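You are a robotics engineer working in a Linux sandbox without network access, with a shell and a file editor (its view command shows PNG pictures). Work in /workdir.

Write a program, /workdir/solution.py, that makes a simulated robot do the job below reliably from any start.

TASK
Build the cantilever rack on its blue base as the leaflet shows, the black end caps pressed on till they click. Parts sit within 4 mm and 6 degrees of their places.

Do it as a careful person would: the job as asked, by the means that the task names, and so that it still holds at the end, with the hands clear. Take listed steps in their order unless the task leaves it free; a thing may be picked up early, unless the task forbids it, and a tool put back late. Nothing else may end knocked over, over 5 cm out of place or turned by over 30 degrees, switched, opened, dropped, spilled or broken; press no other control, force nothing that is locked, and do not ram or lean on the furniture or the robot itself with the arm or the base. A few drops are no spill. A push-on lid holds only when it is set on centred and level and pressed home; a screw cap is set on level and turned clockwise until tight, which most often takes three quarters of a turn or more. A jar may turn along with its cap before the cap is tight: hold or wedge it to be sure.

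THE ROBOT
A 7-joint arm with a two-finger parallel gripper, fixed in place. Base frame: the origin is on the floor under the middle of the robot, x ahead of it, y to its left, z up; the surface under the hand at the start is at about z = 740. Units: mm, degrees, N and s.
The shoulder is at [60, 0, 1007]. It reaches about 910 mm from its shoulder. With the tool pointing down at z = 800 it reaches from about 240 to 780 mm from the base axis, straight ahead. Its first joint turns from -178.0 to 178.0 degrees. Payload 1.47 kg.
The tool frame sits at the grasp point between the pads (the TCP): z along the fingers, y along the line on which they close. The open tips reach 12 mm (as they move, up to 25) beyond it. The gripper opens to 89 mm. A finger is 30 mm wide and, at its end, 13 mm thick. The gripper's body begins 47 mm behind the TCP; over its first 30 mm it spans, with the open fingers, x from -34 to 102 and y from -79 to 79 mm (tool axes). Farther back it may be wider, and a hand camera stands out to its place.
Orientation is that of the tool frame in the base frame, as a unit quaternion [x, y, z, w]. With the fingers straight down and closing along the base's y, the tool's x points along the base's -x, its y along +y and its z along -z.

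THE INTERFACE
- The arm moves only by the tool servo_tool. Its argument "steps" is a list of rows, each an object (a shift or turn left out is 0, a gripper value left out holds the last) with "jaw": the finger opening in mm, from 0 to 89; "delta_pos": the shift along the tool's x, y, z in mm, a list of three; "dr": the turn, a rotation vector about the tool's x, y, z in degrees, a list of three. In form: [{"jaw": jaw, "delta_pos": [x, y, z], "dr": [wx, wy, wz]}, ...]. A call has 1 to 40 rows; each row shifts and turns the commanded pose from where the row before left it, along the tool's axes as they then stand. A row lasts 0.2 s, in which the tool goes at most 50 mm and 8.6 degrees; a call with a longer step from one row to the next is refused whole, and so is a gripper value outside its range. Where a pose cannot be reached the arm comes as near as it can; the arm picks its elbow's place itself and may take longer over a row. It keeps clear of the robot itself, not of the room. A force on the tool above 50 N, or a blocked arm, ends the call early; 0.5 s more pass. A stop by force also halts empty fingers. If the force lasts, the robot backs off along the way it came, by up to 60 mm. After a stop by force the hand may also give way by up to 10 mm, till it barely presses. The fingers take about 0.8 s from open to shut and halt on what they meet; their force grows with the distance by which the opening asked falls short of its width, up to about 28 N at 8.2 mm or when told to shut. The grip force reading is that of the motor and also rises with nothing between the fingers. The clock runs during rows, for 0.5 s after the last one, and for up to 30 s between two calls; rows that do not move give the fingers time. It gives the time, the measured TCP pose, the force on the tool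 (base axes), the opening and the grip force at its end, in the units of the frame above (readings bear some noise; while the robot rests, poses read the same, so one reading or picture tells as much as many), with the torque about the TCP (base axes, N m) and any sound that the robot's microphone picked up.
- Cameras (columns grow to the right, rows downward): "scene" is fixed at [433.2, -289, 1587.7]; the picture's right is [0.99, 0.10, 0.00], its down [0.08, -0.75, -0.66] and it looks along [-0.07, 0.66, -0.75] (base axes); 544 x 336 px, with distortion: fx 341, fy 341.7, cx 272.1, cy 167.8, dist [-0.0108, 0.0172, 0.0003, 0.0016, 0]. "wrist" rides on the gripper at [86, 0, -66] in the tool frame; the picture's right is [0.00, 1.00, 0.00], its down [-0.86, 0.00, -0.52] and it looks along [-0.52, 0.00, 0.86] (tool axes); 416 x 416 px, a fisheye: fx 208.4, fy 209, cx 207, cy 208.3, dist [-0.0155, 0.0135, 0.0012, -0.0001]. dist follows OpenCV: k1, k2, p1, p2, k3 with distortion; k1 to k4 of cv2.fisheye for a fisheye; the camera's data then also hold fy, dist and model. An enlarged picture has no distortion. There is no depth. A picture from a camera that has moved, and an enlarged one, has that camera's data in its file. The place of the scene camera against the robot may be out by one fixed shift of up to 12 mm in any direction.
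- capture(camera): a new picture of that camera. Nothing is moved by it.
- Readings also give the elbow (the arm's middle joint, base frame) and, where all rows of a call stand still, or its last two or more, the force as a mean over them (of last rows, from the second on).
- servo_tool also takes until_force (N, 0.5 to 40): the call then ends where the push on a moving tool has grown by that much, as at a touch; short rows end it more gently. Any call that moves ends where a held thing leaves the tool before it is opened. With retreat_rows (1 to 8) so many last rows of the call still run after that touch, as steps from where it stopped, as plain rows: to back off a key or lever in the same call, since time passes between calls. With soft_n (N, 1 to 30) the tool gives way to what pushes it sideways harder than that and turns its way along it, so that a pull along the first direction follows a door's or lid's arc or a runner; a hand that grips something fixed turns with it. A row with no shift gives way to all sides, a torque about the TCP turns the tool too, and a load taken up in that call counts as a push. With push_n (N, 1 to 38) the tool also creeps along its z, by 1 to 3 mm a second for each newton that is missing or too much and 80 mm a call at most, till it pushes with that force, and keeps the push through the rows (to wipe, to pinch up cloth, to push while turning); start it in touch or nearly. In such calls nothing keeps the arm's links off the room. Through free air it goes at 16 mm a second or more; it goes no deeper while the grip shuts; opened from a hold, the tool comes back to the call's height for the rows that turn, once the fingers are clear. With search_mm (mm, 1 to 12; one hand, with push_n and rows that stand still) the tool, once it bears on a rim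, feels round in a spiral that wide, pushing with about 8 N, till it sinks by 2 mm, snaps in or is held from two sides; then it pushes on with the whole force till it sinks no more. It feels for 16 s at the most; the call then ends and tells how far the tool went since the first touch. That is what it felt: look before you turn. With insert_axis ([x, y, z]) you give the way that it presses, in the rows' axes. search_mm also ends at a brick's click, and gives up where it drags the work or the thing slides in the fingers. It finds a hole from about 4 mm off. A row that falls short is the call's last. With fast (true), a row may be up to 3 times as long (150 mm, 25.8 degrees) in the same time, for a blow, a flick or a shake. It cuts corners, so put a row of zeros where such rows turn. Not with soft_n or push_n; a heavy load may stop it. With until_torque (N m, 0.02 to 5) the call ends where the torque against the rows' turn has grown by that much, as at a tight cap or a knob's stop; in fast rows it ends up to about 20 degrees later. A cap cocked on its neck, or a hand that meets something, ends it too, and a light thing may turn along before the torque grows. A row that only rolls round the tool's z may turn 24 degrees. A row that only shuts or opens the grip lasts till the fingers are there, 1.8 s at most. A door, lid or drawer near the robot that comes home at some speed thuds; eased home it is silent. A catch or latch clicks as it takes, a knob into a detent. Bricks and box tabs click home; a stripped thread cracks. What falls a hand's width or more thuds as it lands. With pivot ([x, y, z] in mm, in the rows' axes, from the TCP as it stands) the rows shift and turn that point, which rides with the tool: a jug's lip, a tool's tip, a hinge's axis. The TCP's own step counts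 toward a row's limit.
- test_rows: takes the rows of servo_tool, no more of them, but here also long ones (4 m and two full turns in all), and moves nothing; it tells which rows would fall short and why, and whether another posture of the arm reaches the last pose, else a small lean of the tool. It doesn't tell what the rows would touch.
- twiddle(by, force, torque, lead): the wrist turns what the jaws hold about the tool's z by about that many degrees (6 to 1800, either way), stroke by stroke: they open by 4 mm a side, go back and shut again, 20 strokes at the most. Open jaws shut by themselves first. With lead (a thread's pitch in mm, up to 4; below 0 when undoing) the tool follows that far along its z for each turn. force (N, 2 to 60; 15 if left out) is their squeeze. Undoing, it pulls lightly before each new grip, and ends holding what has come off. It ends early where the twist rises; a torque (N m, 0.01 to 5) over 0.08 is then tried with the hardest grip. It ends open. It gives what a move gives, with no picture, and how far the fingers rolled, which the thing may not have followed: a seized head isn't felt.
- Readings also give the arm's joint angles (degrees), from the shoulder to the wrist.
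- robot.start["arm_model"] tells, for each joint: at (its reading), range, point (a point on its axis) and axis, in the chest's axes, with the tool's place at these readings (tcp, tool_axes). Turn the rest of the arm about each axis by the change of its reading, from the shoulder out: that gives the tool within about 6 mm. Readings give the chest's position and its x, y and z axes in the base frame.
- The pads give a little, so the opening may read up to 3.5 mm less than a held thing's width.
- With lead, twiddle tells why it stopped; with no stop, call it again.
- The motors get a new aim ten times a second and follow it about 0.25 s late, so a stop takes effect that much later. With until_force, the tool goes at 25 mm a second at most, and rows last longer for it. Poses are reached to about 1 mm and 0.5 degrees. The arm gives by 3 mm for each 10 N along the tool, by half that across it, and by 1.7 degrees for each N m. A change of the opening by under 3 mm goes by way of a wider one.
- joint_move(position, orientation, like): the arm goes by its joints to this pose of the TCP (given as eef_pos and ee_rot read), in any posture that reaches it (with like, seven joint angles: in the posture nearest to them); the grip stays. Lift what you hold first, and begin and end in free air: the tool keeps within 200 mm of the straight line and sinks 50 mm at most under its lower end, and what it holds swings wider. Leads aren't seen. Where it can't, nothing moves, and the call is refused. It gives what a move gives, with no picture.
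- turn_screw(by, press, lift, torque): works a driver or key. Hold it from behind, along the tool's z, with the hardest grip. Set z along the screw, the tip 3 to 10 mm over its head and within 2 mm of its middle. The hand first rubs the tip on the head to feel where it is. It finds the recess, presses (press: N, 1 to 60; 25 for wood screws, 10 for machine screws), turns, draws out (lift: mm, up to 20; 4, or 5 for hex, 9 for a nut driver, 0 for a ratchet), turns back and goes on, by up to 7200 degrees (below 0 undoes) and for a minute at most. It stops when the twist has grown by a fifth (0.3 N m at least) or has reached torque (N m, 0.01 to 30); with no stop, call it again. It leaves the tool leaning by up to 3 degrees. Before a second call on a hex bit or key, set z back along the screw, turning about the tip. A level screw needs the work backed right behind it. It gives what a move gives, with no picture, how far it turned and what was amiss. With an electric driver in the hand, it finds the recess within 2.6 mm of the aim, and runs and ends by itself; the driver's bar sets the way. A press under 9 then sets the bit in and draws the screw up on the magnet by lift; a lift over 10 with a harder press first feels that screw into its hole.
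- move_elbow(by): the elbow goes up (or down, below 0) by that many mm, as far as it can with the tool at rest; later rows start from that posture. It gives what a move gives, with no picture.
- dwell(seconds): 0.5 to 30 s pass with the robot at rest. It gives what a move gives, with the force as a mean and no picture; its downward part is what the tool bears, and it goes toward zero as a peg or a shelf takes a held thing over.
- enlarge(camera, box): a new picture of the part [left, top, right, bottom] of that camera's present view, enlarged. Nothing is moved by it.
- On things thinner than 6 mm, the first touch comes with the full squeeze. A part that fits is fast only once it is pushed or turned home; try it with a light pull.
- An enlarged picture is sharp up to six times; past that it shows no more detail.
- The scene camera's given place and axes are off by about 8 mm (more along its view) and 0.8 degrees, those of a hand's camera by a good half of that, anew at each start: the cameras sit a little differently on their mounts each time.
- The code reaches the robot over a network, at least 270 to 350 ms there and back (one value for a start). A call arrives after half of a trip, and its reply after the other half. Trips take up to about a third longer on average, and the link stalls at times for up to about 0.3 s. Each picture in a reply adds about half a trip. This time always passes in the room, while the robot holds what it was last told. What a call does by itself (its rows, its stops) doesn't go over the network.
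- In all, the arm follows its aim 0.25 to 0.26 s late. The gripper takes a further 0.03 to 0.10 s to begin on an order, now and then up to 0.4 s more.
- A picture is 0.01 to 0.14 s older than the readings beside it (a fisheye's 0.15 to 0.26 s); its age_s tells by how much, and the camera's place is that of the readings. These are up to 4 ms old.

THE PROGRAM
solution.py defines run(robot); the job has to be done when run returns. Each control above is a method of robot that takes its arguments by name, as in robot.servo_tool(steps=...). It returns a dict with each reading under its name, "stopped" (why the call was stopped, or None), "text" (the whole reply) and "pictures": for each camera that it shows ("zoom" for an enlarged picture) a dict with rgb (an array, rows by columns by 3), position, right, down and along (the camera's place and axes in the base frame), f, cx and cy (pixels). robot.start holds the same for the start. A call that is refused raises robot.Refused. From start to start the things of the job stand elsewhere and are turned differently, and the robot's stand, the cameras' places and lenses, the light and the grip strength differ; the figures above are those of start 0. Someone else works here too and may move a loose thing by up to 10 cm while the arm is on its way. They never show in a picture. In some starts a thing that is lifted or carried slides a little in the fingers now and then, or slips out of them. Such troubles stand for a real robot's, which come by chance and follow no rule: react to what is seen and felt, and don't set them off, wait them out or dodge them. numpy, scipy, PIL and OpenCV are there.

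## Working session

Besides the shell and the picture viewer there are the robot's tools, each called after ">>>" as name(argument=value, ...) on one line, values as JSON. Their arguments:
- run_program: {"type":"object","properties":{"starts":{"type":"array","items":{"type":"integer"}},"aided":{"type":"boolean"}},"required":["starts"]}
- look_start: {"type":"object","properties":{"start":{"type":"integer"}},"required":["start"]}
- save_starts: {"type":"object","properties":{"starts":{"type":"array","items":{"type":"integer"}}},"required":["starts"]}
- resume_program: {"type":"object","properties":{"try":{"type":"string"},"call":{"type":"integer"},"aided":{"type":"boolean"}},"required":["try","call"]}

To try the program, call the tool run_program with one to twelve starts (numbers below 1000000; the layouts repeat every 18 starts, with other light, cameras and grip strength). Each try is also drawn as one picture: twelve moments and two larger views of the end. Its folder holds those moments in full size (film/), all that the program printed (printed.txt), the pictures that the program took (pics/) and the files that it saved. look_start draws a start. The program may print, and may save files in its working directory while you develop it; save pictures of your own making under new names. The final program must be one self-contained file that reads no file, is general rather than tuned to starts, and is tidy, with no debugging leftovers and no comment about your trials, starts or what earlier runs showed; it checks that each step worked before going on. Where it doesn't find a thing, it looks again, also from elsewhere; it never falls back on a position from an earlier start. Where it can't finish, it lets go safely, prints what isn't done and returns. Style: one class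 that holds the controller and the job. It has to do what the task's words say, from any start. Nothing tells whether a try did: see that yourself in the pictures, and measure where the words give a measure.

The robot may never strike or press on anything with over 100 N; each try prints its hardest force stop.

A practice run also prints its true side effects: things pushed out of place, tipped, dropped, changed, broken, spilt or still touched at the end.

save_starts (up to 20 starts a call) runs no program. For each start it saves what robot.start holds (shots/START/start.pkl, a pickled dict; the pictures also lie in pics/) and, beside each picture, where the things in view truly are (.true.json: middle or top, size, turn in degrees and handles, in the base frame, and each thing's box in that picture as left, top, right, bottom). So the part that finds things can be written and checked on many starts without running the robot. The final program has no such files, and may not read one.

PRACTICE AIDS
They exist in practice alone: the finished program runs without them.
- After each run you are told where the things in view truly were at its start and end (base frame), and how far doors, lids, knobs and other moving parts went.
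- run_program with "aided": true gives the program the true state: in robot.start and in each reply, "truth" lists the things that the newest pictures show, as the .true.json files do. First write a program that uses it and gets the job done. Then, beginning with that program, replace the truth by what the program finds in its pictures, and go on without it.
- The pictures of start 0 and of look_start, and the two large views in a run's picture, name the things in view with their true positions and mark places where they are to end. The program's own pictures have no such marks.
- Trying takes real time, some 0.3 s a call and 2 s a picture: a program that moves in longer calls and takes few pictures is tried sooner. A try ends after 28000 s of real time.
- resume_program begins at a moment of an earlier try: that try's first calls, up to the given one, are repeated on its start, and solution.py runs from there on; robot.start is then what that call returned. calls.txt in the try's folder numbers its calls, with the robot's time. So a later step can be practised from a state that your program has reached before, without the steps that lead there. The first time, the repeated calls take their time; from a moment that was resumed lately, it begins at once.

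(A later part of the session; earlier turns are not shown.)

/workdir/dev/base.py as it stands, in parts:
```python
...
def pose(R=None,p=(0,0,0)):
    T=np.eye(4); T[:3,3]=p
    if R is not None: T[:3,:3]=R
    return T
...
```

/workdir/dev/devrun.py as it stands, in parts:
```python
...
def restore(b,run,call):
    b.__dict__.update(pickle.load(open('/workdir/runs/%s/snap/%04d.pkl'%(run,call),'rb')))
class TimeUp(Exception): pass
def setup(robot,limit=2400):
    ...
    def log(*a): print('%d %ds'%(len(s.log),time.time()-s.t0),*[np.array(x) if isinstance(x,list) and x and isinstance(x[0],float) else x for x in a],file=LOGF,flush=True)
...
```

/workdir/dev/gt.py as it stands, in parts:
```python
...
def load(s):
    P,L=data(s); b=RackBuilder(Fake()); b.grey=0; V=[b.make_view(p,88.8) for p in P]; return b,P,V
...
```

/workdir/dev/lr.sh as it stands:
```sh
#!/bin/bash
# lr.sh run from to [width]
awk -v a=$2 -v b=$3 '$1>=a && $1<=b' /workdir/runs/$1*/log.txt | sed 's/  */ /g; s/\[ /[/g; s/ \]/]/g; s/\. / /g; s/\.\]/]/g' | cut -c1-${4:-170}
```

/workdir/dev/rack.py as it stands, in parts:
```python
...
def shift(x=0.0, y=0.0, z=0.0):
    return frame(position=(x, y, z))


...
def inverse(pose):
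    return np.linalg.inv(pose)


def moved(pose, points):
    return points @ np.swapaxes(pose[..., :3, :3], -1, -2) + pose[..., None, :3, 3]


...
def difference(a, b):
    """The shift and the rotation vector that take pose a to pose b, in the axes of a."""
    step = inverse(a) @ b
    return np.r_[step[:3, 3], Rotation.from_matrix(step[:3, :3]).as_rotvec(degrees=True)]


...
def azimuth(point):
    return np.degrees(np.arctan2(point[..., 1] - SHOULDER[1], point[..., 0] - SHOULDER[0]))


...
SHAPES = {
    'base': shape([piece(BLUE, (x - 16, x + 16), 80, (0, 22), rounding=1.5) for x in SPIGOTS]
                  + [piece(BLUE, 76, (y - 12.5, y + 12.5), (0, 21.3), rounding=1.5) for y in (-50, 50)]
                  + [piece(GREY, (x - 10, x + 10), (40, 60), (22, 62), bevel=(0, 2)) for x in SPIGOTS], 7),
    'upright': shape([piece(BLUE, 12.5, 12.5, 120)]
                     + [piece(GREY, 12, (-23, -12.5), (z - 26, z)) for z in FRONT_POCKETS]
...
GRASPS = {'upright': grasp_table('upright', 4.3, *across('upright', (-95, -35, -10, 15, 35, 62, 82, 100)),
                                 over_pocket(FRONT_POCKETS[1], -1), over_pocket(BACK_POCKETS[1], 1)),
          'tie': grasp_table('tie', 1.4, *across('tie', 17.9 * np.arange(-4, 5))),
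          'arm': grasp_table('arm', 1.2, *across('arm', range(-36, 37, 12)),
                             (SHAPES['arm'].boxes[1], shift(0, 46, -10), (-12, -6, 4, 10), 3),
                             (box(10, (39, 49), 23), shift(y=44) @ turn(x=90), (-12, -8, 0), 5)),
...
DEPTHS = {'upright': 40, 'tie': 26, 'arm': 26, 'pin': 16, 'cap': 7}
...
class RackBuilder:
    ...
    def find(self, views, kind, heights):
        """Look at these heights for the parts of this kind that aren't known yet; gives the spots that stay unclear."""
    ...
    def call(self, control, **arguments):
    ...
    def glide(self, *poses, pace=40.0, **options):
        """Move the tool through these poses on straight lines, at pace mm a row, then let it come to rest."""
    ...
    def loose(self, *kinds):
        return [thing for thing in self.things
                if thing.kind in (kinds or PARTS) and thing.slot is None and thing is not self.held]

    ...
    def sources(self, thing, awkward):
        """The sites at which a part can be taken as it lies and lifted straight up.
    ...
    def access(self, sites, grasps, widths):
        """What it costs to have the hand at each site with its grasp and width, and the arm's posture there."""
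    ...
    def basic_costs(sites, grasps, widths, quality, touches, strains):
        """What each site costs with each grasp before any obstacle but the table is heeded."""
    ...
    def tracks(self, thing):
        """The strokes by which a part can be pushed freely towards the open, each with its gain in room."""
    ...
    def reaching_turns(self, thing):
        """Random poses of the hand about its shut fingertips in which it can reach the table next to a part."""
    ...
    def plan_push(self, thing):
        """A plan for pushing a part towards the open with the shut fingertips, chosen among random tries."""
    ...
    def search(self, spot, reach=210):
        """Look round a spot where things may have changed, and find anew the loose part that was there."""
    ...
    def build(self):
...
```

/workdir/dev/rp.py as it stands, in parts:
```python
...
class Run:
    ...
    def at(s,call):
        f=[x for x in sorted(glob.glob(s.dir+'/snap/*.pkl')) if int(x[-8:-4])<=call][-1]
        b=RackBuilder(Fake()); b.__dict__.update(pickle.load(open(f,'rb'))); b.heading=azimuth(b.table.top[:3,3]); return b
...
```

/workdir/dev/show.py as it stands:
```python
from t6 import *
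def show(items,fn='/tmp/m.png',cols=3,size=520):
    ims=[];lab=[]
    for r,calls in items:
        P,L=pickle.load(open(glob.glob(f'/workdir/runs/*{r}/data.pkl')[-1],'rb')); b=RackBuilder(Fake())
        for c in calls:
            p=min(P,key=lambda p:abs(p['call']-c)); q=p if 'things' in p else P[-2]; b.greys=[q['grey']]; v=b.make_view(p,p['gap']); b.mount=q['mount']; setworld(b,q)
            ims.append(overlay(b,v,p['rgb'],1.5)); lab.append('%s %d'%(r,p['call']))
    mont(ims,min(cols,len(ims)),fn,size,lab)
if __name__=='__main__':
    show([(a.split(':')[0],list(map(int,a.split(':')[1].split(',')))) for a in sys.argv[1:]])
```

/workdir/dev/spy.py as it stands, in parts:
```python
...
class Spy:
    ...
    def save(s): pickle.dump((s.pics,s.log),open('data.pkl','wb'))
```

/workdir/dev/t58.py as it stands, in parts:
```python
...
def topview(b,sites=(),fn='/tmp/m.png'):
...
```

```bash
cd /workdir/dev; export OMP_NUM_THREADS=1 OPENBLAS_NUM_THREADS=1; ls ../runs/038_start314/snap | tr '\n' ' ' | cut -c1-600; cat > q.py <<'E'
from rp import *
import t58
r=Run('038_start314'); b=r.at(571)
th=b.loose('tie')[0]; print(th.pose.round(2), th.stays, b.pushes, b.shoves)
print([(t.kind,t.pose[:3,3].round()) for t in b.things if np.linalg.norm(t.pose[:2,3]-th.pose[:2,3])<220])
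tr=b.tracks(th); print(len(tr),[(s.round()[:2],round(g)) for s,g in tr][:30])
tn=b.reaching_turns(th); print(len(tn))
t0=time.time();print(b.plan_push(th),time.time()-t0)
for aw in (False,True):
    S=b.sources(th,aw); tab=GRASPS['tie']; ba=b.basic_costs(S,*tab); i,j=np.nonzero(np.isfinite(ba)); 
    c,J=b.access([S[k] for k in i],tab[0][j],tab[1][j]); print(aw,len(S),len(i),np.isfinite(c).sum(),[round(s.cost) for s in S][:5])
t58.topview(b,[])
E
python3 q.py; python3 show.py 038_start314:459,469,472; cp /tmp/m.png /tmp/m2.png
```

```text
0115.pkl 0130.pkl 0145.pkl 0156.pkl 0165.pkl 0180.pkl 0186.pkl 0193.pkl 0203.pkl 0219.pkl 0227.pkl 0233.pkl 0243.pkl 0257.pkl 0259.pkl 0268.pkl 0283.pkl 0292.pkl 0301.pkl 0318.pkl 0328.pkl 0337.pkl 0350.pkl 0359.pkl 0375.pkl 0387.pkl 0403.pkl 0412.pkl 0427.pkl 0436.pkl 0452.pkl 0456.pkl 0465.pkl 0475.pkl 0571.pkl 0668.pkl 0765.pkl 0862.pkl 0960.pkl 1058.pkl 
[[  0.21   0.    -0.98 652.63]
 [ -0.98   0.    -0.21 235.91]
 [  0.     1.     0.   747.72]
 [  0.     0.     0.     1.  ]] True 1 2
[('base', array([507., 217., 740.])), ('tie holder', array([701., 245., 740.])), ('upright', array([549., 310., 882.])), ('upright', array([563., 131., 882.])), ('tie', array([577., 222., 817.])), ('tie', array([653., 236., 748.])), ('cap', array([713., 100., 750.]))]
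10 [(array([-26.,  15.]), 13), (array([-28.,  10.]), 11), (array([-30.,   5.]), 10), (array([-30.,   0.]), 10), (array([-30.,  -5.]), 11), (array([-28., -10.]), 13), (array([-26., -15.]), 15), (array([-23., -19.]), 18), (array([-19., -23.]), 22), (array([-39., -46.]), 4)]
4813
None 4.095170497894287
False 1 160 0 [0]
True 29 2092 0 [0, 3, 3, 3, 3]
```

View /tmp/m2.png

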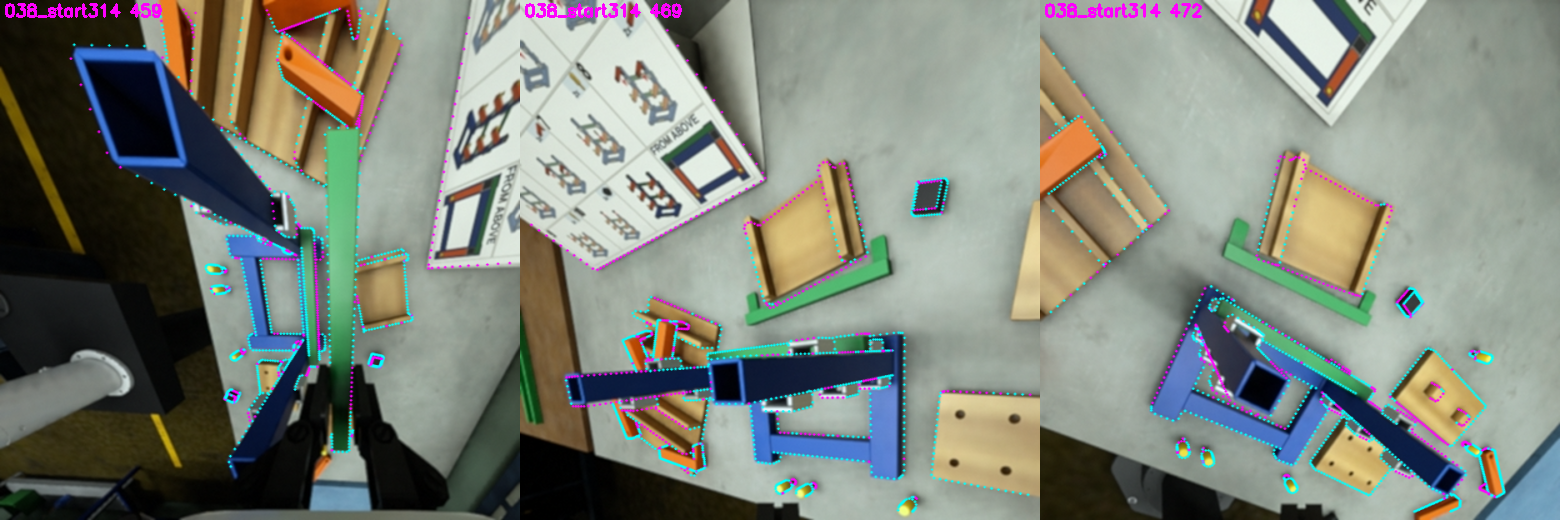

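```bash
cd /workdir/dev; cat > t64.py <<'E'
import glob,re,collections
S=collections.defaultdict(list)
for f in sorted(glob.glob('/workdir/runs/0[23][0-9]_*/log.txt')):
    if int(f.split('/')[3][:3])<26: continue
    L=open(f).read().split('\n'); kind=None; seq=[]; g=''
    def end(res):
        global seq
        if seq: S[kind].append((f.split('/')[3],seq,res,g))
        seq=[]
    for l in L:
        w=l.split()
        if len(w)<4: continue
        if w[2]=='grip' and not seq: kind=w[3]; g=l[l.find('T['):l.find(' G[')]
        if w[2] in('in','felt'):
            v=list(map(float,re.search(r'\[(.*?)\]',l).group(1).split())); seq.append((w[2],v[2],int(w[0])))
        if w[2]=='bearer' and not seq: g+=' b%s'%l[l.find('] ')+2:l.find(' tilt')]
        if w[2]=='STUCK': end(' '.join(w[5:]))
        if w[2]=='seated': end('ok')
for k,v in S.items():
    print('==',k,len(v),'direct',sum(len(s)==1 and r=='ok' for _,s,r,_ in v))
    if k=='cap': print(collections.Counter(r for _,s,r,_ in v)); continue
    for n,s,r,g in v:
        if len(s)>1 or r!='ok': print(n[:3],n[9:],s[0][2],' '.join('%s%.0f'%(a[0],b) for a,b,c in s),r[:14],'|',g[:75] if r!='ok' or k!='upright' else '')
E
python3 t64.py | cut -c1-150
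```

```text
== upright 100 direct 88
026 179 177 i17 f-0 ok | 
026 188 247 i42 f4 ok | 
026 203 254 i39 f1 ok | 
026 203 285 i41 f40 did not go hom | T[3.6 0.9 1.2] tilt 0/1 b0.49 T[-0.1 -0.4  0.2]
026 203 295 i40 f-1 ok | 
027 187 154 i23 f2 ok | 
027 193 265 i37 f1 ok | 
037 311 304 i40 f-1 ok | 
037 312 288 i40 f26 i26 f24 did not go hom | T[ 2.7  0.4 -1. ] tilt 0/4 b0.57 T[0.3 1.3 0.3]
037 314 285 i8 f-0 ok | 
038 301 192 i39 f2 ok | 
038 609 168 i41 f2 ok | 
== tie 97 direct 82
026 183 466 i21 f-1 ok | T[0.8 0.1 0.1] tilt 0/1 b0.66 T[-0.7  0.2  0.5] b0.66 T[0.9 0.1 0.5]
026 203 354 i22 f-1 ok |  b0.67 T[0.4 0.7 0.2] b0.0 T[0.  0.  0.1]
027 193 382 i22 f-1 ok | T[0.1 0.1 0.5] tilt 0/0 b0.68 T[-0.2  0.3  0.5] b0.0 T[-0.5  1.6  0.5]
027 193 458 i23 f-1 i-1 f-1 i-7 did not go hom | T[ 0.2 -0.1 -0.4] tilt 0/0 b0.69 T[-0.5 -0.1  0.4] b0.0 T[-0.5  1.6  0.5]
028 200 289 i22 f-0 ok |  b0.65 T[-0.   0.6  0.1] b0.0 T[0.5 0.7 0.3]
028 201 359 i21 f-1 ok | T[-0.3 -0.7  0.2] tilt 0/0 b0.66 T[-0.5  0.3  0.4] b0.64 T[-0.2  0.5  0.4]
028 206 449 i22 f-0 ok | T[-0.5  0.  -1.5] tilt 0/0 b0.7 T[ 0.2 -1.2  0.2] b0.0 T[ 0.2 -0.5  0.2]
037 316 205 i20 f-1 ok |  b0.61 T[-0.7  1.3  0.2] b0.0 T[0.3 0.6 0.3]
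037 318 378 i23 f18 did not go hom |  b0.0 T[ 0.4 -0.6  0.3] b0.76 T[-0.4  0.1  0.2]
037 320 343 i22 f-1 ok | T[ 0.  -0.   0.3] tilt 0/0 b0.61 T[-0.2  0.2  0.2] b0.74 T[1.3 0.5 0.4]
038 314 463 i26 f-53 slipped out of | T[-2.2 -2.4 -1.6] tilt 0/4 b0.63 T[-1.2 -0.5  0.2] b0.67 T[ 0.  -0.1  0.3]
038 604 256 i20 f-1 ok | T[ 0.5 -0.9  0.6] tilt 0/0 b0.0 T[0.2 0.8 0.4] b0.57 T[0.5 0.2 0.3]
038 606 331 i2 f2 i2 f1 ok | T[ 0.5  1.  -1.6] tilt 0/1 b0.61 T[-0.3 -1.1  0.2] b0.58 T[-0.6 -1.4  0.4]
038 607 240 i25 f2 ok | T[ 0.6 -1.1 -1.3] tilt 0/1 b0.64 T[-1.1 -0.3  0.1] b0.0 T[-0.5  0.2  0.2]
038 609 227 i23 f0 ok | T[ 1.1 -0.7 -0.7] tilt 0/1 b0.62 T[-0.1  0.2  0.3] b0.0 T[0.9 0.8 0. ]
== arm 286 direct 265
026 182 616 i26 f19 did not go hom | T[ 0.8 -0.3 -1.7] tilt 0/0 b0.52 T[ 0.3 -0.4 -0. ]
026 182 625 i26 f-1 ok | T[ 0.  -0.6 -1.4] tilt 0/0 b0.58 T[ 0.4 -0.4 -0.1]
027 181 425 i2 f-2 ok | T[ 0.5 -1.   0.5] tilt 1/1 b0.54 T[-0.2 -1.3  0.1]
027 189 679 i23 f13 did not go hom | T[ 3.5  1.  -3.1] tilt 0/0 b0.46 T[-0.4  0.2  0.8]
027 189 688 i22 f-1 ok | T[ 3.7  0.6 -2.8] tilt 0/0 b0.36 T[-1.  -0.9  0.7]
028 196 848 i26 f-0 ok | T[-0.3  0.6  0.7] tilt 0/0 b0.69 T[ 0.4 -0.2  0.2]
028 197 280 i22 f-2 ok | T[ 0.9 -0.1 -0.6] tilt 0/1 b0.48 T[ 0.5 -0.2  0.3]
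028 206 616 i23 f4 i3 f-0 i0 f-0 ok | T[ 1.  -0.7 -1.1] tilt 0/1 b0.59 T[-0.6  0.1  0.3]
037 312 494 i7 f2 i2 f2 i2 f1 ok | T[-1.8  0.1  0. ] tilt 0/0 b0.59 T[0.4 1.5 0.9]
037 315 769 i6 f-18 did not go hom | T[-2.1 -0.6  1.6] tilt 0/0 b0.33 T[ 1.  -0.3  0.4]
038 603 427 i21 f-25 did not go hom | T[-0.9 -0.6 -0.3] tilt 0/1 b0.71 T[0.1 1.2 0.2]
038 604 283 i8 f2 i2 f2 i2 f1 ok | T[-0.9 -0.2 -0.6] tilt 0/0 b0.65 T[0.9 0.4 0.6]
038 604 400 i14 f-35 did not go hom | T[-0.9 -0.6 -3.1] tilt 0/3 b0.7 T[0.8 0.3 0.5]
038 604 414 i21 f-3 ok | T[-1.6 -0.3  0.5] tilt 0/0 b0.7 T[ 0.3 -0.2  0.4]
038 604 446 i22 f-24 did not go hom | T[ 0.1 -0.4  1.2] tilt 0/0 b0.22 T[-3.8 -3.7  0.4]
038 604 526 i23 f-25 did not go hom | T[-1.2  0.2  0.5] tilt 0/1 b0.64 T[-3.7 -3.7  1. ]
038 604 565 i25 f9 i9 f5 i4 f-1 did not go hom | T[ 0.2 -0.5 -0.5] tilt 1/1 b0.63 T[-3.3 -3.4  1.1]
038 607 571 i25 f-2 ok | T[ 1.  -1.4 -3.2] tilt 1/0 b0.63 T[-0.1 -0.2  1.1]
038 607 751 i8 f-1 ok | T[-0.3 -1.  -0. ] tilt 0/1 b0.81 T[-0.4 -0.2 -0.1]
038 611 621 i7 f-34 did not go hom | T[-0.4  0.3 -0.3] tilt 0/6 b0.6 T[-0.4 -0.4  0.2]
038 611 632 i7 f-33 did not go hom | T[-0.2  0.9  1.9] tilt 0/9 b0.52 T[-0.1 -0.4  0.1]
== pin 275 direct 237
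026 179 333 i8 f-4 ok | T[-0.5 -0.9  0.4] tilt 0/0 b0.84 T[-0.   0.5  1.3]
026 183 585 i8 f-5 ok | T[0.8 0.5 0.2] tilt 0/0 b0.86 T[1.6 0.7 1.7]
026 183 615 i9 f-4 ok | T[-0.   0.2  0.5] tilt 0/0 b0.85 T[ 0.6 -0.2  1.2]
026 183 789 i8 f-4 ok | T[0.4 0.7 1.2] tilt 0/0 b0.83 T[1.8 0.2 1.5]
026 188 659 i9 f-2 ok | T[-0.6 -0.6  0.4] tilt 0/0 b0.85 T[0.9 1.3 1.2]
026 192 580 i10 f-2 ok | T[-0.   0.3 -0.9] tilt 0/0 b0.85 T[0.4 0.2 0.9]
026 203 485 i10 f-3 ok | T[-1.   0.5 -0.4] tilt 0/0 b0.87 T[-0.7 -0.   0.8]
026 204 581 i8 f-5 ok | T[-1.2 -0.1  0.5] tilt 1/0 b0.84 T[-0.1  0.1  1.5]
027 184 389 i8 f-4 ok | T[-0.3 -0.1 -0.5] tilt 0/1 b0.84 T[-0.1  0.9  1.1]
027 184 502 i9 f-3 ok | T[-0.5  0.6  0.4] tilt 0/0 b0.85 T[-0.2  1.2  1.2]
027 191 603 i11 f-2 ok | T[ 0.8 -0.6 -1.4] tilt 0/0 b0.83 T[1.6 0.4 0.2]
028 200 554 i8 f-2 ok | T[-0.1 -0.4  0.1] tilt 0/0 b0.84 T[ 1.4 -0.7  0.9]
028 201 443 i8 f-4 ok | T[ 0.9  0.2 -0.2] tilt 0/1 b0.9 T[-0.3 -1.1  1.3]
028 201 470 i9 f-4 ok | T[ 0.6  0.8 -0.6] tilt 1/0 b0.89 T[ 0.1 -0.5  1.2]
028 201 620 i10 f-3 ok | T[-1.3 -0.5  0.4] tilt 0/0 b0.84 T[-0.6  0.   1.2]
028 206 529 i9 f-5 ok | T[-1.7  0.8  0.4] tilt 0/0 b0.85 T[-0.4 -1.3  0.9]
028 222 393 i8 f-4 ok | T[-0.2 -1.1  0.1] tilt 1/0 b0.92 T[ 0.2 -0.3  1.7]
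028 222 512 i8 f-3 ok | T[ 1.3  0.3 -0.5] tilt 0/0 b0.84 T[ 1.3 -0.5  1.9]
028 222 539 i9 f-4 ok | T[ 0.9  0.  -0.2] tilt 0/0 b0.84 T[1.9 0.1 2.2]
037 311 607 i8 f-4 ok | T[ 0.1 -0.2 -0.5] tilt 0/0 b0.65 T[ 1.4 -0.6  1.4]
037 312 435 i9 f-4 ok | T[-0.7 -0.3 -0.2] tilt 0/0 b0.84 T[0.6 0.9 1.5]
037 322 500 i9 f-4 ok | T[ 1.1  0.5 -0.2] tilt 0/0 b0.84 T[1.3 0.8 1.7]
037 322 652 i9 f-3 ok | T[ 0.2  1.2 -0.2] tilt 0/1 b0.86 T[0.2 1.  2. ]
037 322 844 i11 f-3 ok | T[ 1.  -0.3  0.7] tilt 1/1 b0.85 T[0.1 1.  0.3]
037 551 753 i9 f-2 ok | T[ 0.3 -0.4 -0. ] tilt 0/0 b0.85 T[ 0.6 -0.4  0.5]
038 301 506 i10 f-2 ok | T[ 0.2 -0.8  0.3] tilt 1/0 b0.83 T[-0.7 -0.1  0.3]
038 604 644 i10 f-3 ok | T[-0.2 -0.5  0.5] tilt 0/1 b0.87 T[0.5 0.2 0.5]
038 604 1210 i4 f-44 did not go hom | T[-0.1  0.2  0.8] tilt 0/0 b0.17 T[0.8 4.9 6.1]
038 605 473 i10 f-4 ok | T[ 0.1 -0.3 -0.4] tilt 0/0 b0.89 T[0.6 0.7 1. ]
038 605 574 i10 f-1 ok | T[-0.8 -0.2 -1.1] tilt 0/0 b0.81 T[0.1 0.4 0.7]
038 606 619 i11 f-2 ok | T[-0.7 -0.5 -1.8] tilt 0/0 b0.81 T[-0.2 -0.4  1.4]
038 609 401 i10 f-2 ok | T[-1.3 -0.5  0.2] tilt 1/1 b0.88 T[ 0.8 -0.6  1.5]
038 609 480 i10 f-2 ok | T[-0.3 -0.2 -0.8] tilt 1/1 b0.91 T[ 0.2 -1.2 -0.1]
038 609 524 i9 f-2 ok | T[-0.8 -0.2 -0.2] tilt 0/0 b0.84 T[ 0.9 -1.1  1.4]
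038 609 638 i2 f0 ok | T[ 0.8 -0.5 -2. ] tilt 0/1 b0.94 T[ 1.8 -0.1 -0.5]
038 610 654 i10 f-3 ok | T[ 0.5 -0.5 -0.7] tilt 1/1 b0.9 T[0.8 1.2 1.3]
038 610 762 i7 f-3 ok | T[-0.4  0.3  0.6] tilt 0/0 b0.84 T[-0.7  0.3  1.4]
038 610 1006 i14 f-2 ok | T[-0.4  0.1 -0. ] tilt 0/1 b0.61 T[-0.6  4.1  1.4]
== cap 89 direct 66
Counter({'ok': 87, 'did not go home': 2})
```

```bash
cd /workdir/dev; export OMP_NUM_THREADS=1 OPENBLAS_NUM_THREADS=1; ./lr.sh 038_start611 604 645 | cut -c1-140 | grep -v " trim \| holder \| confirm " | head -24; ./lr.sh 038_start603 415 436 | cut -c1-140 | grep -v " trim \| holder \| confirm "; sed -n '/^SHAPES/,/^SPINES/p' src/b_shapes.py | cut -c1-150 | head -30; python3 show.py 038_start611:617,628 038_start603:423
```

```text
607 911s grip arm [0.5 -0.1 -1.3 0.4] 0.63 0.66 0.85 T[-0.9 0.7 0] tilt 90/90 G[-9 -1 17]
607 913s plan arm 0.8 [438 268 955] [0 -5 19] [-0 0.7 -0.7] [45 -17 0 144 -63 36 96] 
613 923s grip arm SLID [2.3 -0.1 4.3 6.5] 0.32 0.59 0.65 T[0.6 0.3 -0.1] tilt 7/1 G[-7 -0 22]
613 924s plan arm 0.5 [438 268 955] [0 -9 22] [0 0.6 -0.8] [44 -17 0 143 -50 37 84] 
616 929s grip arm [-0.4 0.1 0.1 -1.8] 0.74 0.76 0.85 T[-0.4 0.3 -0.3] tilt 0/6 G[-7 -0 22]
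616 929s bearer upright [0.6 -0.8 -0.1 0.3 0.2 0] 0.6 T[-0.4 -0.4 0.2] tilt 0/0
621 940s in [-3 -4 7 1.1 0.3 0.3] [-10 -1.5 0.8] stopped in row 9: 
622 948s felt [-3 -5.6 -33.9 10.9 1.1 2.4] [-0.9 -1 -0.6] stopped in row 3: it sank and bears again, or is held from two sides; 
624 957s STUCK the arm did not go home
624 957s plan arm 1.6 [437 268 955] [0 -8 22] [-0 0.6 -0.8] [44 -17 0 143 -51 36 85] 
627 962s grip arm [-2 -0.1 3 18.6] 0.53 0.55 0.72 T[-0.2 0.9 1.9] tilt 0/9 G[-8 -1 20]
627 962s bearer upright [0.1 0.3 -0 -0.1 0 0.1] 0.52 T[-0.1 -0.4 0.1] tilt 0/0
632 973s in [-2.6 -4.2 6.6 0.4 0.1 0.2] [-10.7 -1.5 -1.6] stopped in row 9: 
633 982s felt [-3.6 -5.5 -33.2 10.4 0.9 0] [-1.8 0 -0.9] stopped in row 3: it sank and bears again, or is held from two sides; 
635 990s STUCK the arm did not go home
635 991s plan down 7.4 [504 -276 750] [-0 -8 22] [0 0.6 -0.8] [-51 52 -0 82 41 86 -144] 
640 1002s grip arm SLID [-0.3 0 -2.9 -3.4] 0.54 0.86 0.84 T[-0 -0.6 -0.7] tilt 12/5 G[-8 1 20]
640 1002s plan down 7.9 [504 -276 789] [0 -7 19] [-0 0.7 -0.7] [-50 45 -0 86 38 83 38] 
644 1010s grip arm SLID [-0.1 0.1 2.6 -7.4] 0.67 0.84 0.88 T[-0.2 0.2 0.2] tilt 97/97 G[-8 -0 20]
644 1011s plan down 7.8 [504 -276 750] [0 -10 20] [-0 0.8 -0.7] [-53 61 -0 72 45 98 -145] 
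416 755s took [-0.1 -0.2 0 0.2 0.1 -0.3] 20.0 27.2
420 762s grip arm [-1 -0.1 0.9 -0.4] 0.92 0.96 0.87 T[-0.8 0.5 0.1] tilt 15/15 G[-23 -1 31]
420 763s plan arm 0.0 [385 334 877] [-0 -25 31] [-0 0 -1] [43 3 -0 123 0 54 89] 
424 769s grip arm [-0.8 -0.2 0.7 -0.4] 0.96 1.00 0.86 T[-0.9 -0.6 -0.3] tilt 0/1 G[-23 0 32]
424 769s bearer upright [0.1 -0.1 -0.1 0 0 0] 0.71 T[0.1 1.2 0.2] tilt 0/0
427 777s in [1.4 -1 20.8 -0 -0 0.1] [2.3 -1.8 -0.4] stopped in row 5: 
428 788s felt [0.7 -1.4 -24.9 8 -0.2 0.5] [0 -2 2.8] stopped in row 3: it sank and bears again, or is held from two sides; 
430 795s STUCK the arm did not go home
430 796s plan arm 1.0 [385 334 877] [-0 -25 31] [-0 0 -1] [43 3 -0 123 0 54 89] 
433 802s shares far [6.4 -0.3 -4.8 -19.5] 1.07 0.80 cov 0.67>0.99
433 802s grip arm SLID [6.4 -0.3 -4.8 -19.5] 0.70 0.78 0.80 T[1.3 -1.2 -2.2] tilt 20/22 G[-25 1 20]
433 803s plan down 7.7 [570 30 750] [-0 -16 24] [-0 -0.3 -0.9] [4 27 -0 118 1 32 -13] 
436 812s grip arm [-0.4 -0.1 -0.6 1.2] 0.64 0.73 0.83 T[2.2 -0.5 -2] tilt 16/18 G[-25 0 20]
SHAPES = {
    'base': shape([piece(BLUE, (x - 16, x + 16), 80, (0, 22), rounding=1.5) for x in SPIGOTS]
                  + [piece(BLUE, 76, (y - 12.5, y + 12.5), (0, 21.3), rounding=1.5) for y in (-50, 50)]
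                  + [piece(GREY, (x - 10, x + 10), (40, 60), (22, 62), bevel=(0, 2)) for x in SPIGOTS], 7),
    'upright': shape([piece(BLUE, 12.5, 12.5, 120)]
                     + [piece(GREY, 12, (-23, -12.5), (z - 26, z)) for z in FRONT_POCKETS]
                     + [piece(GREY, 12, (12.5, 23), (z - 26, z)) for z in BACK_POCKETS], 5, count=2),
    'tie': shape([piece(GREEN, 100, 7.5, (5.5, 20.5))]
                 + [piece(GREEN, (x - 8, x + 8), (-7.5, -1.5), (-20.5, 5.5), bevel=(1.5, 0)) for x in SPIGOTS],
                 4, count=2, blunt=0.24),
    'arm': shape([piece(ORANGE, 10, (-49, 49), (3, 23)),
                  piece(ORANGE, 8, (43, 49), (-23, 3), bevel=(1.5, 0))], 3, count=6, blunt=0.17),
    'pin': shape([piece(YELLOW, 7, 7, (-3, 19), bevel=(0, 1.5), circular=True),
                  piece(YELLOW, 4, 4, (-19, -3), bevel=(1.5, 0), circular=True)], 2.5, count=6),
    'cap': shape([piece(BLACK, 12.5, 12.5, (-2.5, 9.5), bevel=(0, 2)),
                  piece(BLACK, 10, 10, (-9.5, -2.5), bevel=(1, 0))], 2.5, count=2),
    'arm holder': shape([piece(WOOD, 85, 135, (0, 8))]
                        + [piece(WOOD, 85, (y - 4, y + 4), (8, 36.5)) for y in (-77.2, -29.2, 57.8, 105.8)], 9),
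    'tie holder': shape([piece(WOOD, 70, 48, (0, 8))]
                        + [piece(WOOD, (x - 5, x + 5), 48, (8, 27.5)) for x in (-55, 55)], 6),
    'upright holder': shape([piece(WOOD, 85, 45, (0, 18))]
                            + [piece(WOOD, (x - 9, x + 9), 9, (18, 36)) for x in (-42, 42)], 6),
    'pin holder': shape([piece(WOOD, 65, 45, (0, 22))], 6),
    'leaflet': shape([piece(PRINT, 210, (0, 297), (-3, 0))], 12),
}
LEAFLET_LEAN = shift(z=5) @ turn(x=60)
LEAFLET_PRINT = shift(10, -2)       # where the middle of the print lies against the sheet's foot
LEAFLET_BACK = inverse(LEAFLET_LEAN) @ np.array(
    [box(210, (0, 190), (0, 3))] + [box(135, (30 * k + 10, 190), (0, 52 * k + 10)) for k in range(1, 5)])
LEAFLET_TILES = np.array([box((x, x + 60), (y, y + 59.4), (-3, 0))
```

View /tmp/m.png

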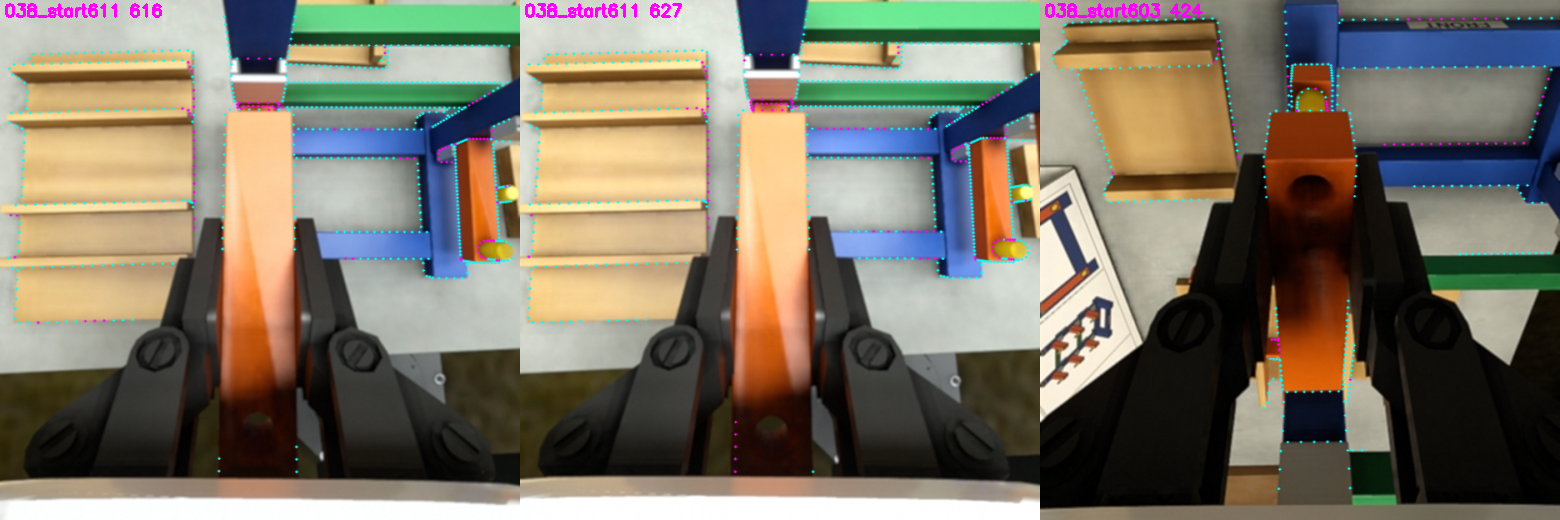

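```bash
cd /workdir/dev; cat devrun.py mksol.py; ./lr.sh 038_start609 212 330 | cut -c1-130 | grep " plan \| in \| felt \| seated"; ls ../runs/038_start609/snap | tr '\n' ' ' | cut -c1-200; grep -n "def glide" -A32 src/h_move.py | cut -d- -f2-
```

```text
"""Helpers for development runs."""
import sys,os,re,pickle,time,traceback
import rack
from rack import *
from spy import *
np.set_printoptions(suppress=True,precision=1,linewidth=200)
def start_no(): return int(re.search(r'start(\d+)',os.getcwd()).group(1))
def snap(s,b):
    os.makedirs('snap',exist_ok=True)
    d={k:v for k,v in b.__dict__.items() if k not in ('robot','views') and not callable(v)}; d['reading']={k:v for k,v in b.reading.items() if k not in ('pictures','truth')}
    pickle.dump(d,open('snap/%04d.pkl'%(len(s.log)+s.first),'wb'))
def restore(b,run,call):
    b.__dict__.update(pickle.load(open('/workdir/runs/%s/snap/%04d.pkl'%(run,call),'rb')))
class TimeUp(Exception): pass
def setup(robot,limit=2400):
    LOGF=open('log.txt','w')
    s=Spy(robot); s.first=0; b=s.b=RackBuilder(s)
    adv=b.advance
    def advance(*a):
        snap(s,b)
        if time.time()-s.t0>limit: raise TimeUp
        return adv(*a)
    b.advance=advance
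    def log(*a): print('%d %ds'%(len(s.log),time.time()-s.t0),*[np.array(x) if isinstance(x,list) and x and isinstance(x[0],float) else x for x in a],file=LOGF,flush=True)
    def truth(kind,pose,tool=None):
        c=[x for x in s.truth or [] if x['name'].endswith(kind)]
        if not c: return ''
        p=pose[:3,3]+(31*UP if kind=='base' else 0); t=min(c,key=lambda x:np.linalg.norm(x['centre']-p))
        if np.linalg.norm(t['centre']-p)>60: return 'T?'
        e=(p-t['centre'])@(np.eye(3) if tool is None else tool[:3,:3])
        return 'T%s tilt %.0f/%.0f'%(e.round(1),np.degrees(np.arccos(np.clip(pose[2,2],-1,1))),t['tilt'])+('' if tool is None else ' G%s'%((t['centre']-tool[:3,3])@tool[:3,:3]).round(0))
    def show(m):
        if m: log('plan',m.site.slot and m.site.slot.kind or m.site.thing and m.site.thing.kind or 'down',round(m.cost,1),m.site.pose[:3,3].round(),m.grasp[:3,3].round(),m.grasp[:3,2],m.joints.round(),'ASKEW'*bool(m.site.askew))
    rack.TRUTH=truth; rack.SHOW=show; rack.LOG=s.note=log; return s,b
def quick(b):
    g=45+(start_no()-45)%18; th=pickle.load(open(f'/workdir/dev/gt/{g}.pkl','rb'))[0]; b.table=pickle.load(open(f'/workdir/dev/gt/table{g}.pkl','rb'))
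    for k,p in th: b.add(k,levelled(p)@shift(z=9.5) if k=='cap' else p)
    b.glide(shift(z=max(1120-b.tool[2,3],10))@b.tool); b.reserved=np.zeros((0,4,4))
    base=b.all_of('base')[0]; V=[]
    for roll in (0,90,-90,0): V+=b.look(base.pose[:3,3],150,V,distances=(380,460),rolls=(roll,))
    base.pose=b.calibrate(base.pose,V,(12,10,8,6,4,3,2,2)); base.slot=b.steps[0][0]; base.slot.part=base
    rack.LOG('mount',difference(CAMERA,b.mount))
# one file: library + recording proxy
import sys
lim=sys.argv[1] if len(sys.argv)>1 else '3600'
exec(open('/workdir/dev/build.py').read(),{})
r=open('/workdir/dev/rack.py').read(); d=open('/workdir/dev/devrun.py').read()
d=d[:d.index('def quick')].replace('import rack\nfrom rack import *\nfrom spy import *\n',"import types; rack=types.ModuleType('rack'); rack.Record=Record; Record.__module__='rack'; sys.modules['rack']=rack\n")
d=d.replace('rack.TRUTH=truth; rack.SHOW=show; rack.LOG=s.note=log;','globals().update(TRUTH=truth,SHOW=show,LOG=log); s.note=log;')
d=d[:d.index('def restore')]+d[d.index('class TimeUp'):]
open('/workdir/solution.py','w').write(r+open('/workdir/dev/spy.py').read()+d+'''
def run(robot):
    s,b=setup(robot,%s)
    try: b.run()
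    except Exception: traceback.print_exc(file=sys.stdout)
    s.save(); print(len(s.pics),'real %%d cpu %%d'%%(time.time()-s.t0,time.process_time()-s.c0))
'''%lim)
219 406s plan tie 3.9 [421 -269 817] [-37 1 34] [0 0 -1] [-33 2 0 135 -0 42 -122] 
227 419s in [0.1 -0.2 23 -0.1 -0 -0.1] [-1.8 0.1 -0.2] stopped in row 4: 
228 423s felt [0.2 -0.8 0.4 -0.1 -0.2 -0.3] [-1.1 0.1 -0.5] stopped in row 3: it sank and bears again, or is held from two sides; 
232 426s seated tie [0.1 -0.9 0 0.5 0 -0.2] 0.85 [0.9] T[0.1 0.6 0.7] tilt 1/0
232 429s plan tie 17.2 [619 -318 747] [0 21 13] [-0 -1 0] [-30 49 -0 77 0 53 -86] 
246 444s plan down 15.6 [402 228 748] [0 21 14] [-0 -1 0] [32 10 0 143 -0 27 31] 
250 454s plan down 16.8 [414 120 840] [1 18 14] [-0 -1 -0] [53 63 -20 75 -20 126 150] 
254 463s plan down 15.6 [402 228 748] [0 21 14] [0 -1 0] [32 10 0 143 -0 27 32] 
262 474s plan tie 12.5 [402 228 748] [6 22 13] [0.9 -0.5 0] [7 18 40 156 -127 62 163] 
269 479s plan tie 13.9 [402 228 747] [24 22 13] [0.9 -0.5 0] [4 19 40 154 -131 61 163] 
283 492s plan tie 2.5 [421 -269 917] [24 22 14] [0.9 -0.5 0] [-7 34 -0 110 -71 104 56] 
291 505s in [0.7 -0.6 -0.8 0.1 -0.1 -0.2] [0.2 0.6 -0.1] stopped in row 10: 
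295 508s seated tie [-0.2 -0 -0.8 -0.1 -0.2 -0.2] 0.76 [1] T?
295 509s plan arm 1.9 [336 120 750] [0 -10 35] [-0 0.3 -1] [34 12 -0 136 -15 60 -15] 
310 524s plan arm 0.1 [339 -360 799] [-1 -10 34] [0 0.3 -1] [-56 4 -0 139 25 31 103] 
310 555s plan arm 7.1 [339 -360 799] [-1 -10 34] [0 0.3 -1] [-56 4 -0 139 25 31 103] 
320 593s in [0.5 -0.5 0.1 0 -0.1 -0.1] [-1.7 0.5 -0.9] stopped in row 10: 
324 596s seated arm [-0.3 -0.3 -0.4 0.4 -0 -0.5] 0.95 [1] T[0.7 -0.6 0.8] tilt 1/1
324 597s plan arm 6.0 [488 132 751] [0 -36 31] [-0 0 -1] [7 23 -0 121 18 46 44] 
0117.pkl 0133.pkl 0143.pkl 0159.pkl 0173.pkl 0181.pkl 0195.pkl 0203.pkl 0219.pkl 0232.pkl 0246.pkl 0250.pkl 0254.pkl 0262.pkl 0269.pkl 0283.pkl 0295.pkl 0310.pkl 0324.pkl 0339.pkl 0352.pkl 0368.pkl 03
198:    def glide(self, *poses, pace=40.0, **options):
        """Move the tool through these poses on straight lines, at pace mm a row, then let it come to rest."""
        rows, last = [], self.tool
        for pose in poses:
            step = difference(last, pose)
            count = int(max(np.linalg.norm(step[:3]) / pace, np.linalg.norm(step[3:]) / 7)) + 1
            for aim in [stepped(last, step * (k + 1) / count) for k in range(count)]:
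                row = difference(last, aim).round(1)
                rows.append({'delta_pos': row[:3].tolist(), 'dr': row[3:].tolist()})
                last = stepped(last, row)
        rows.append({})
        for first in range(0, len(rows), 40):
            reply = self.call('servo_tool', steps=rows[first:first + 40], **options)
            if reply['stopped']:
                break
        return reply

    def set_jaw(self, gap):
        return self.call('servo_tool', steps=[{'jaw': float(gap)}])

    # ------------------------------------------------------------ looking

    def photograph(self, points, least=26):
        """An enlarged picture of these points from where the hand is."""
        if not self.resting:
            self.call('dwell', seconds=0.5)
        lens = self.robot.start['pictures']['wrist']
        shown = np.isinf(ray_hits(self.mount[:3, 3], moved(inverse(self.tool), points), HAND[:3])).all(1)
        local = moved(inverse(self.tool @ self.mount), points[shown] if shown.any() else points)
        angle = np.arctan2(np.hypot(*local[:, :2].T), local[:, 2])
        pixels = unit(local[:, :2]) * angle[:, None] * lens['f'] + (lens['cx'], lens['cy'])
        half = np.clip(np.ptp(pixels, axis=0).max() / 2, least, 0.68 * lens['f'])
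        middle = np.clip((pixels.min(0) + pixels.max(0)) / 2, half, np.array(lens['rgb'].shape[1::-1]) - half)
```

```bash
cd /workdir/dev; cp ../solution.py /tmp/sol_keep.py; cat > ../solution.py <<'E'
import sys; sys.path.insert(0,'/workdir/dev')
from devrun import *
def run(robot):
    s,b=setup(robot,640); reading=b.reading; restore(b,'038_start609',219); b.reading=reading; b.heading=azimuth(b.table.top[:3,3])
    real=b.feed
    offs=[(2.8,0),(-2.8,0),(0,2.5),(2,2),(-2,2),(0,3.5)]
    todo={'tie':[(o,4) for o in offs]+[(o,3) for o in offs[:3]],'arm':[(o,4) for o in offs]*2}
    def feed(seat):
        kind=b.held.kind; start=b.tool; down=-seat[:3,2]; axis=(down@b.tool[:3,:3]).tolist(); n=0
        short=lambda:moved(inverse(seat)@b.held.pose-np.eye(4),SHAPES[kind].corners)[:,2].max()
        while todo.get(kind) and n<(9 if kind=='tie' else 4):
            (x,y),f=todo[kind].pop(0); n+=1; y=-y if kind=='arm' else y
            b.glide(shift(*seat[:3,:3]@(x,y,0))@start)
            r=b.glide(shift(*down*(short()+11))@b.tool,pace=4,until_force=5); s1=short(); t0=time.time()
            if s1>2:
                b.call('servo_tool',steps=[{}]*3,push_n=f,search_mm=4,insert_axis=axis)
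            print(kind,(x,y),f,'in %.0f'%s1,'felt',difference(seat,b.held.pose),b.reading['force'],str(b.reading['stopped'])[17:70],'%.0fs'%(time.time()-t0),flush=True)
            if short()<-7: return False
            if short()>2:
                b.glide(shift(*down*(short()+11))@b.tool,pace=4,until_force=7); print('    then %.0f'%short())
                if short()<-7: return False
            b.glide(shift(*-down*(DEPTHS[kind]+3-short()))@b.tool,pace=6,until_force=20); b.glide(start)
        return real(seat)
    b.feed=feed
    adv=b.advance
    b.advance=lambda:adv() if any(todo.values()) else False
    try: b.build()
    except Exception: traceback.print_exc(file=sys.stdout)
    s.save()
E
```

```text
(no output)
```

>>> resume_program(try="038_start609", call=219, aided=true)

```text
start 609: the program ran to its end; ended at 387 s after 3 calls; force stops 0; side effects: cant tie is still touched; picture: runs/039_start609/film.png
truly, at the start (base frame, mm): blue rack base middle [350.0, -270.0, 771.0], turned -90.0 degrees; blue upright middle [452.0, -548.0, 878.0], turned 39.0 degrees; blue upright middle [565.0, -638.0, 860.0], turned 96.0 degrees; orange arm middle [488.0, 131.0, 750.0], turned 40.0 degrees; yellow stop pin middle [232.0, -541.0, 759.0], turned 171.0 degrees; orange arm middle [217.0, -273.0, 750.0], turned 0.0 degrees; yellow stop pin middle [502.0, -427.0, 759.0], turned 95.0 degrees; orange arm middle [336.0, 120.0, 750.0], turned 150.0 degrees; yellow stop pin middle [582.0, -499.0, 759.0], turned -22.0 degrees; orange arm middle [454.0, -106.0, 774.0], turned 44.0 degrees; yellow stop pin middle [351.0, -671.0, 759.0], turned 16.0 degrees; orange arm middle [559.0, 65.0, 750.0], turned 176.0 degrees; yellow stop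 pin middle [339.0, -407.0, 759.0], turned -7.0 degrees; orange arm middle [384.0, -101.0, 759.0], turned 50.0 degrees; yellow stop pin middle [229.0, -508.0, 759.0], turned -131.0 degrees; green back tie middle [500.0, -281.0, 762.0], turned -98.0 degrees
truly, at the end (base frame, mm): blue rack base middle [350.0, -270.0, 771.0], turned -90.0 degrees; blue upright middle [400.0, -180.0, 882.0], turned -90.0 degrees; blue upright middle [400.0, -360.0, 882.0], turned -90.0 degrees; orange arm middle [488.0, 131.0, 750.0], turned 40.0 degrees; yellow stop pin middle [232.0, -541.0, 759.0], turned 171.0 degrees; orange arm middle [217.0, -273.0, 750.0], turned 0.0 degrees; orange arm middle [336.0, 120.0, 750.0], turned 150.0 degrees; orange arm middle [454.0, -106.0, 774.0], turned 44.0 degrees; yellow stop pin middle [351.0, -671.0, 759.0], turned 16.0 degrees; orange arm middle [559.0, 65.0, 750.0], turned 176.0 degrees; yellow stop pin middle [339.0, -407.0, 759.0], turned -7.0 degrees; orange arm middle [384.0, -101.0, 759.0], turned 50.0 degrees; yellow stop pin middle [229.0, -508.0, 759.0], turned -131.0 degrees; green back tie middle [468.0, -270.0, 862.0], turned -90.0 degrees; green back tie middle [618.0, -318.0, 747.0], turned 56.0 degrees; black end cap middle [255.0, -466.0, 750.0], turned -68.0 degrees
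Traceback (most recent call last):
  File "solution.py", line 27, in run
    try: b.build()
         ~~~~~~~^^
  File "/workdir/dev/rack.py", line 2513, in build
    if troubles > 25 or not self.advance():
                            ~~~~~~~~~~~~^^
  File "solution.py", line 26, in <lambda>
    b.advance=lambda:adv() if any(todo.values()) else False
                     ~~~^^
  File "/workdir/dev/devrun.py", line 22, in advance
    return adv(*a)
  File "/workdir/dev/rack.py", line 2493, in advance
    self.fit_in(move)
    ~~~~~~~~~~~^^^^^^
  File "/workdir/dev/rack.py", line 2139, in fit_in
    view, has_slid = self.measure_grip(moved(move.site.pose, SHAPES[kind].corners))
                     ~~~~~~~~~~~~~~~~~^^^^^^^^^^^^^^^^^^^^^^^^^^^^^^^^^^^^^^^^^^^^^
  File "/workdir/dev/rack.py", line 1917, in measure_grip
    view = self.photograph(np.vstack([self.outline_of(self.held, 14), beside]))
  File "/workdir/dev/rack.py", line 1447, in photograph
    lens = self.robot.start['pictures']['wrist']
           ~~~~~~~~~~~~~~~~~~~~~~~~~~~~^^^^^^^^^
KeyError: 'wrist'
```

```bash
cd /workdir/dev; python3 - <<'E'
s=open('/workdir/solution.py').read()
s=s.replace("    real=b.feed\n","    real=b.feed; import json; j=json.load(open('/workdir/start0/pics/000_wrist.json')); s.start.setdefault('pictures',{})['wrist']=robot.capture(camera='wrist')['pictures']['wrist']\n")
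open('/workdir/solution.py','w').write(s)
E
```

```text
(no output)
```

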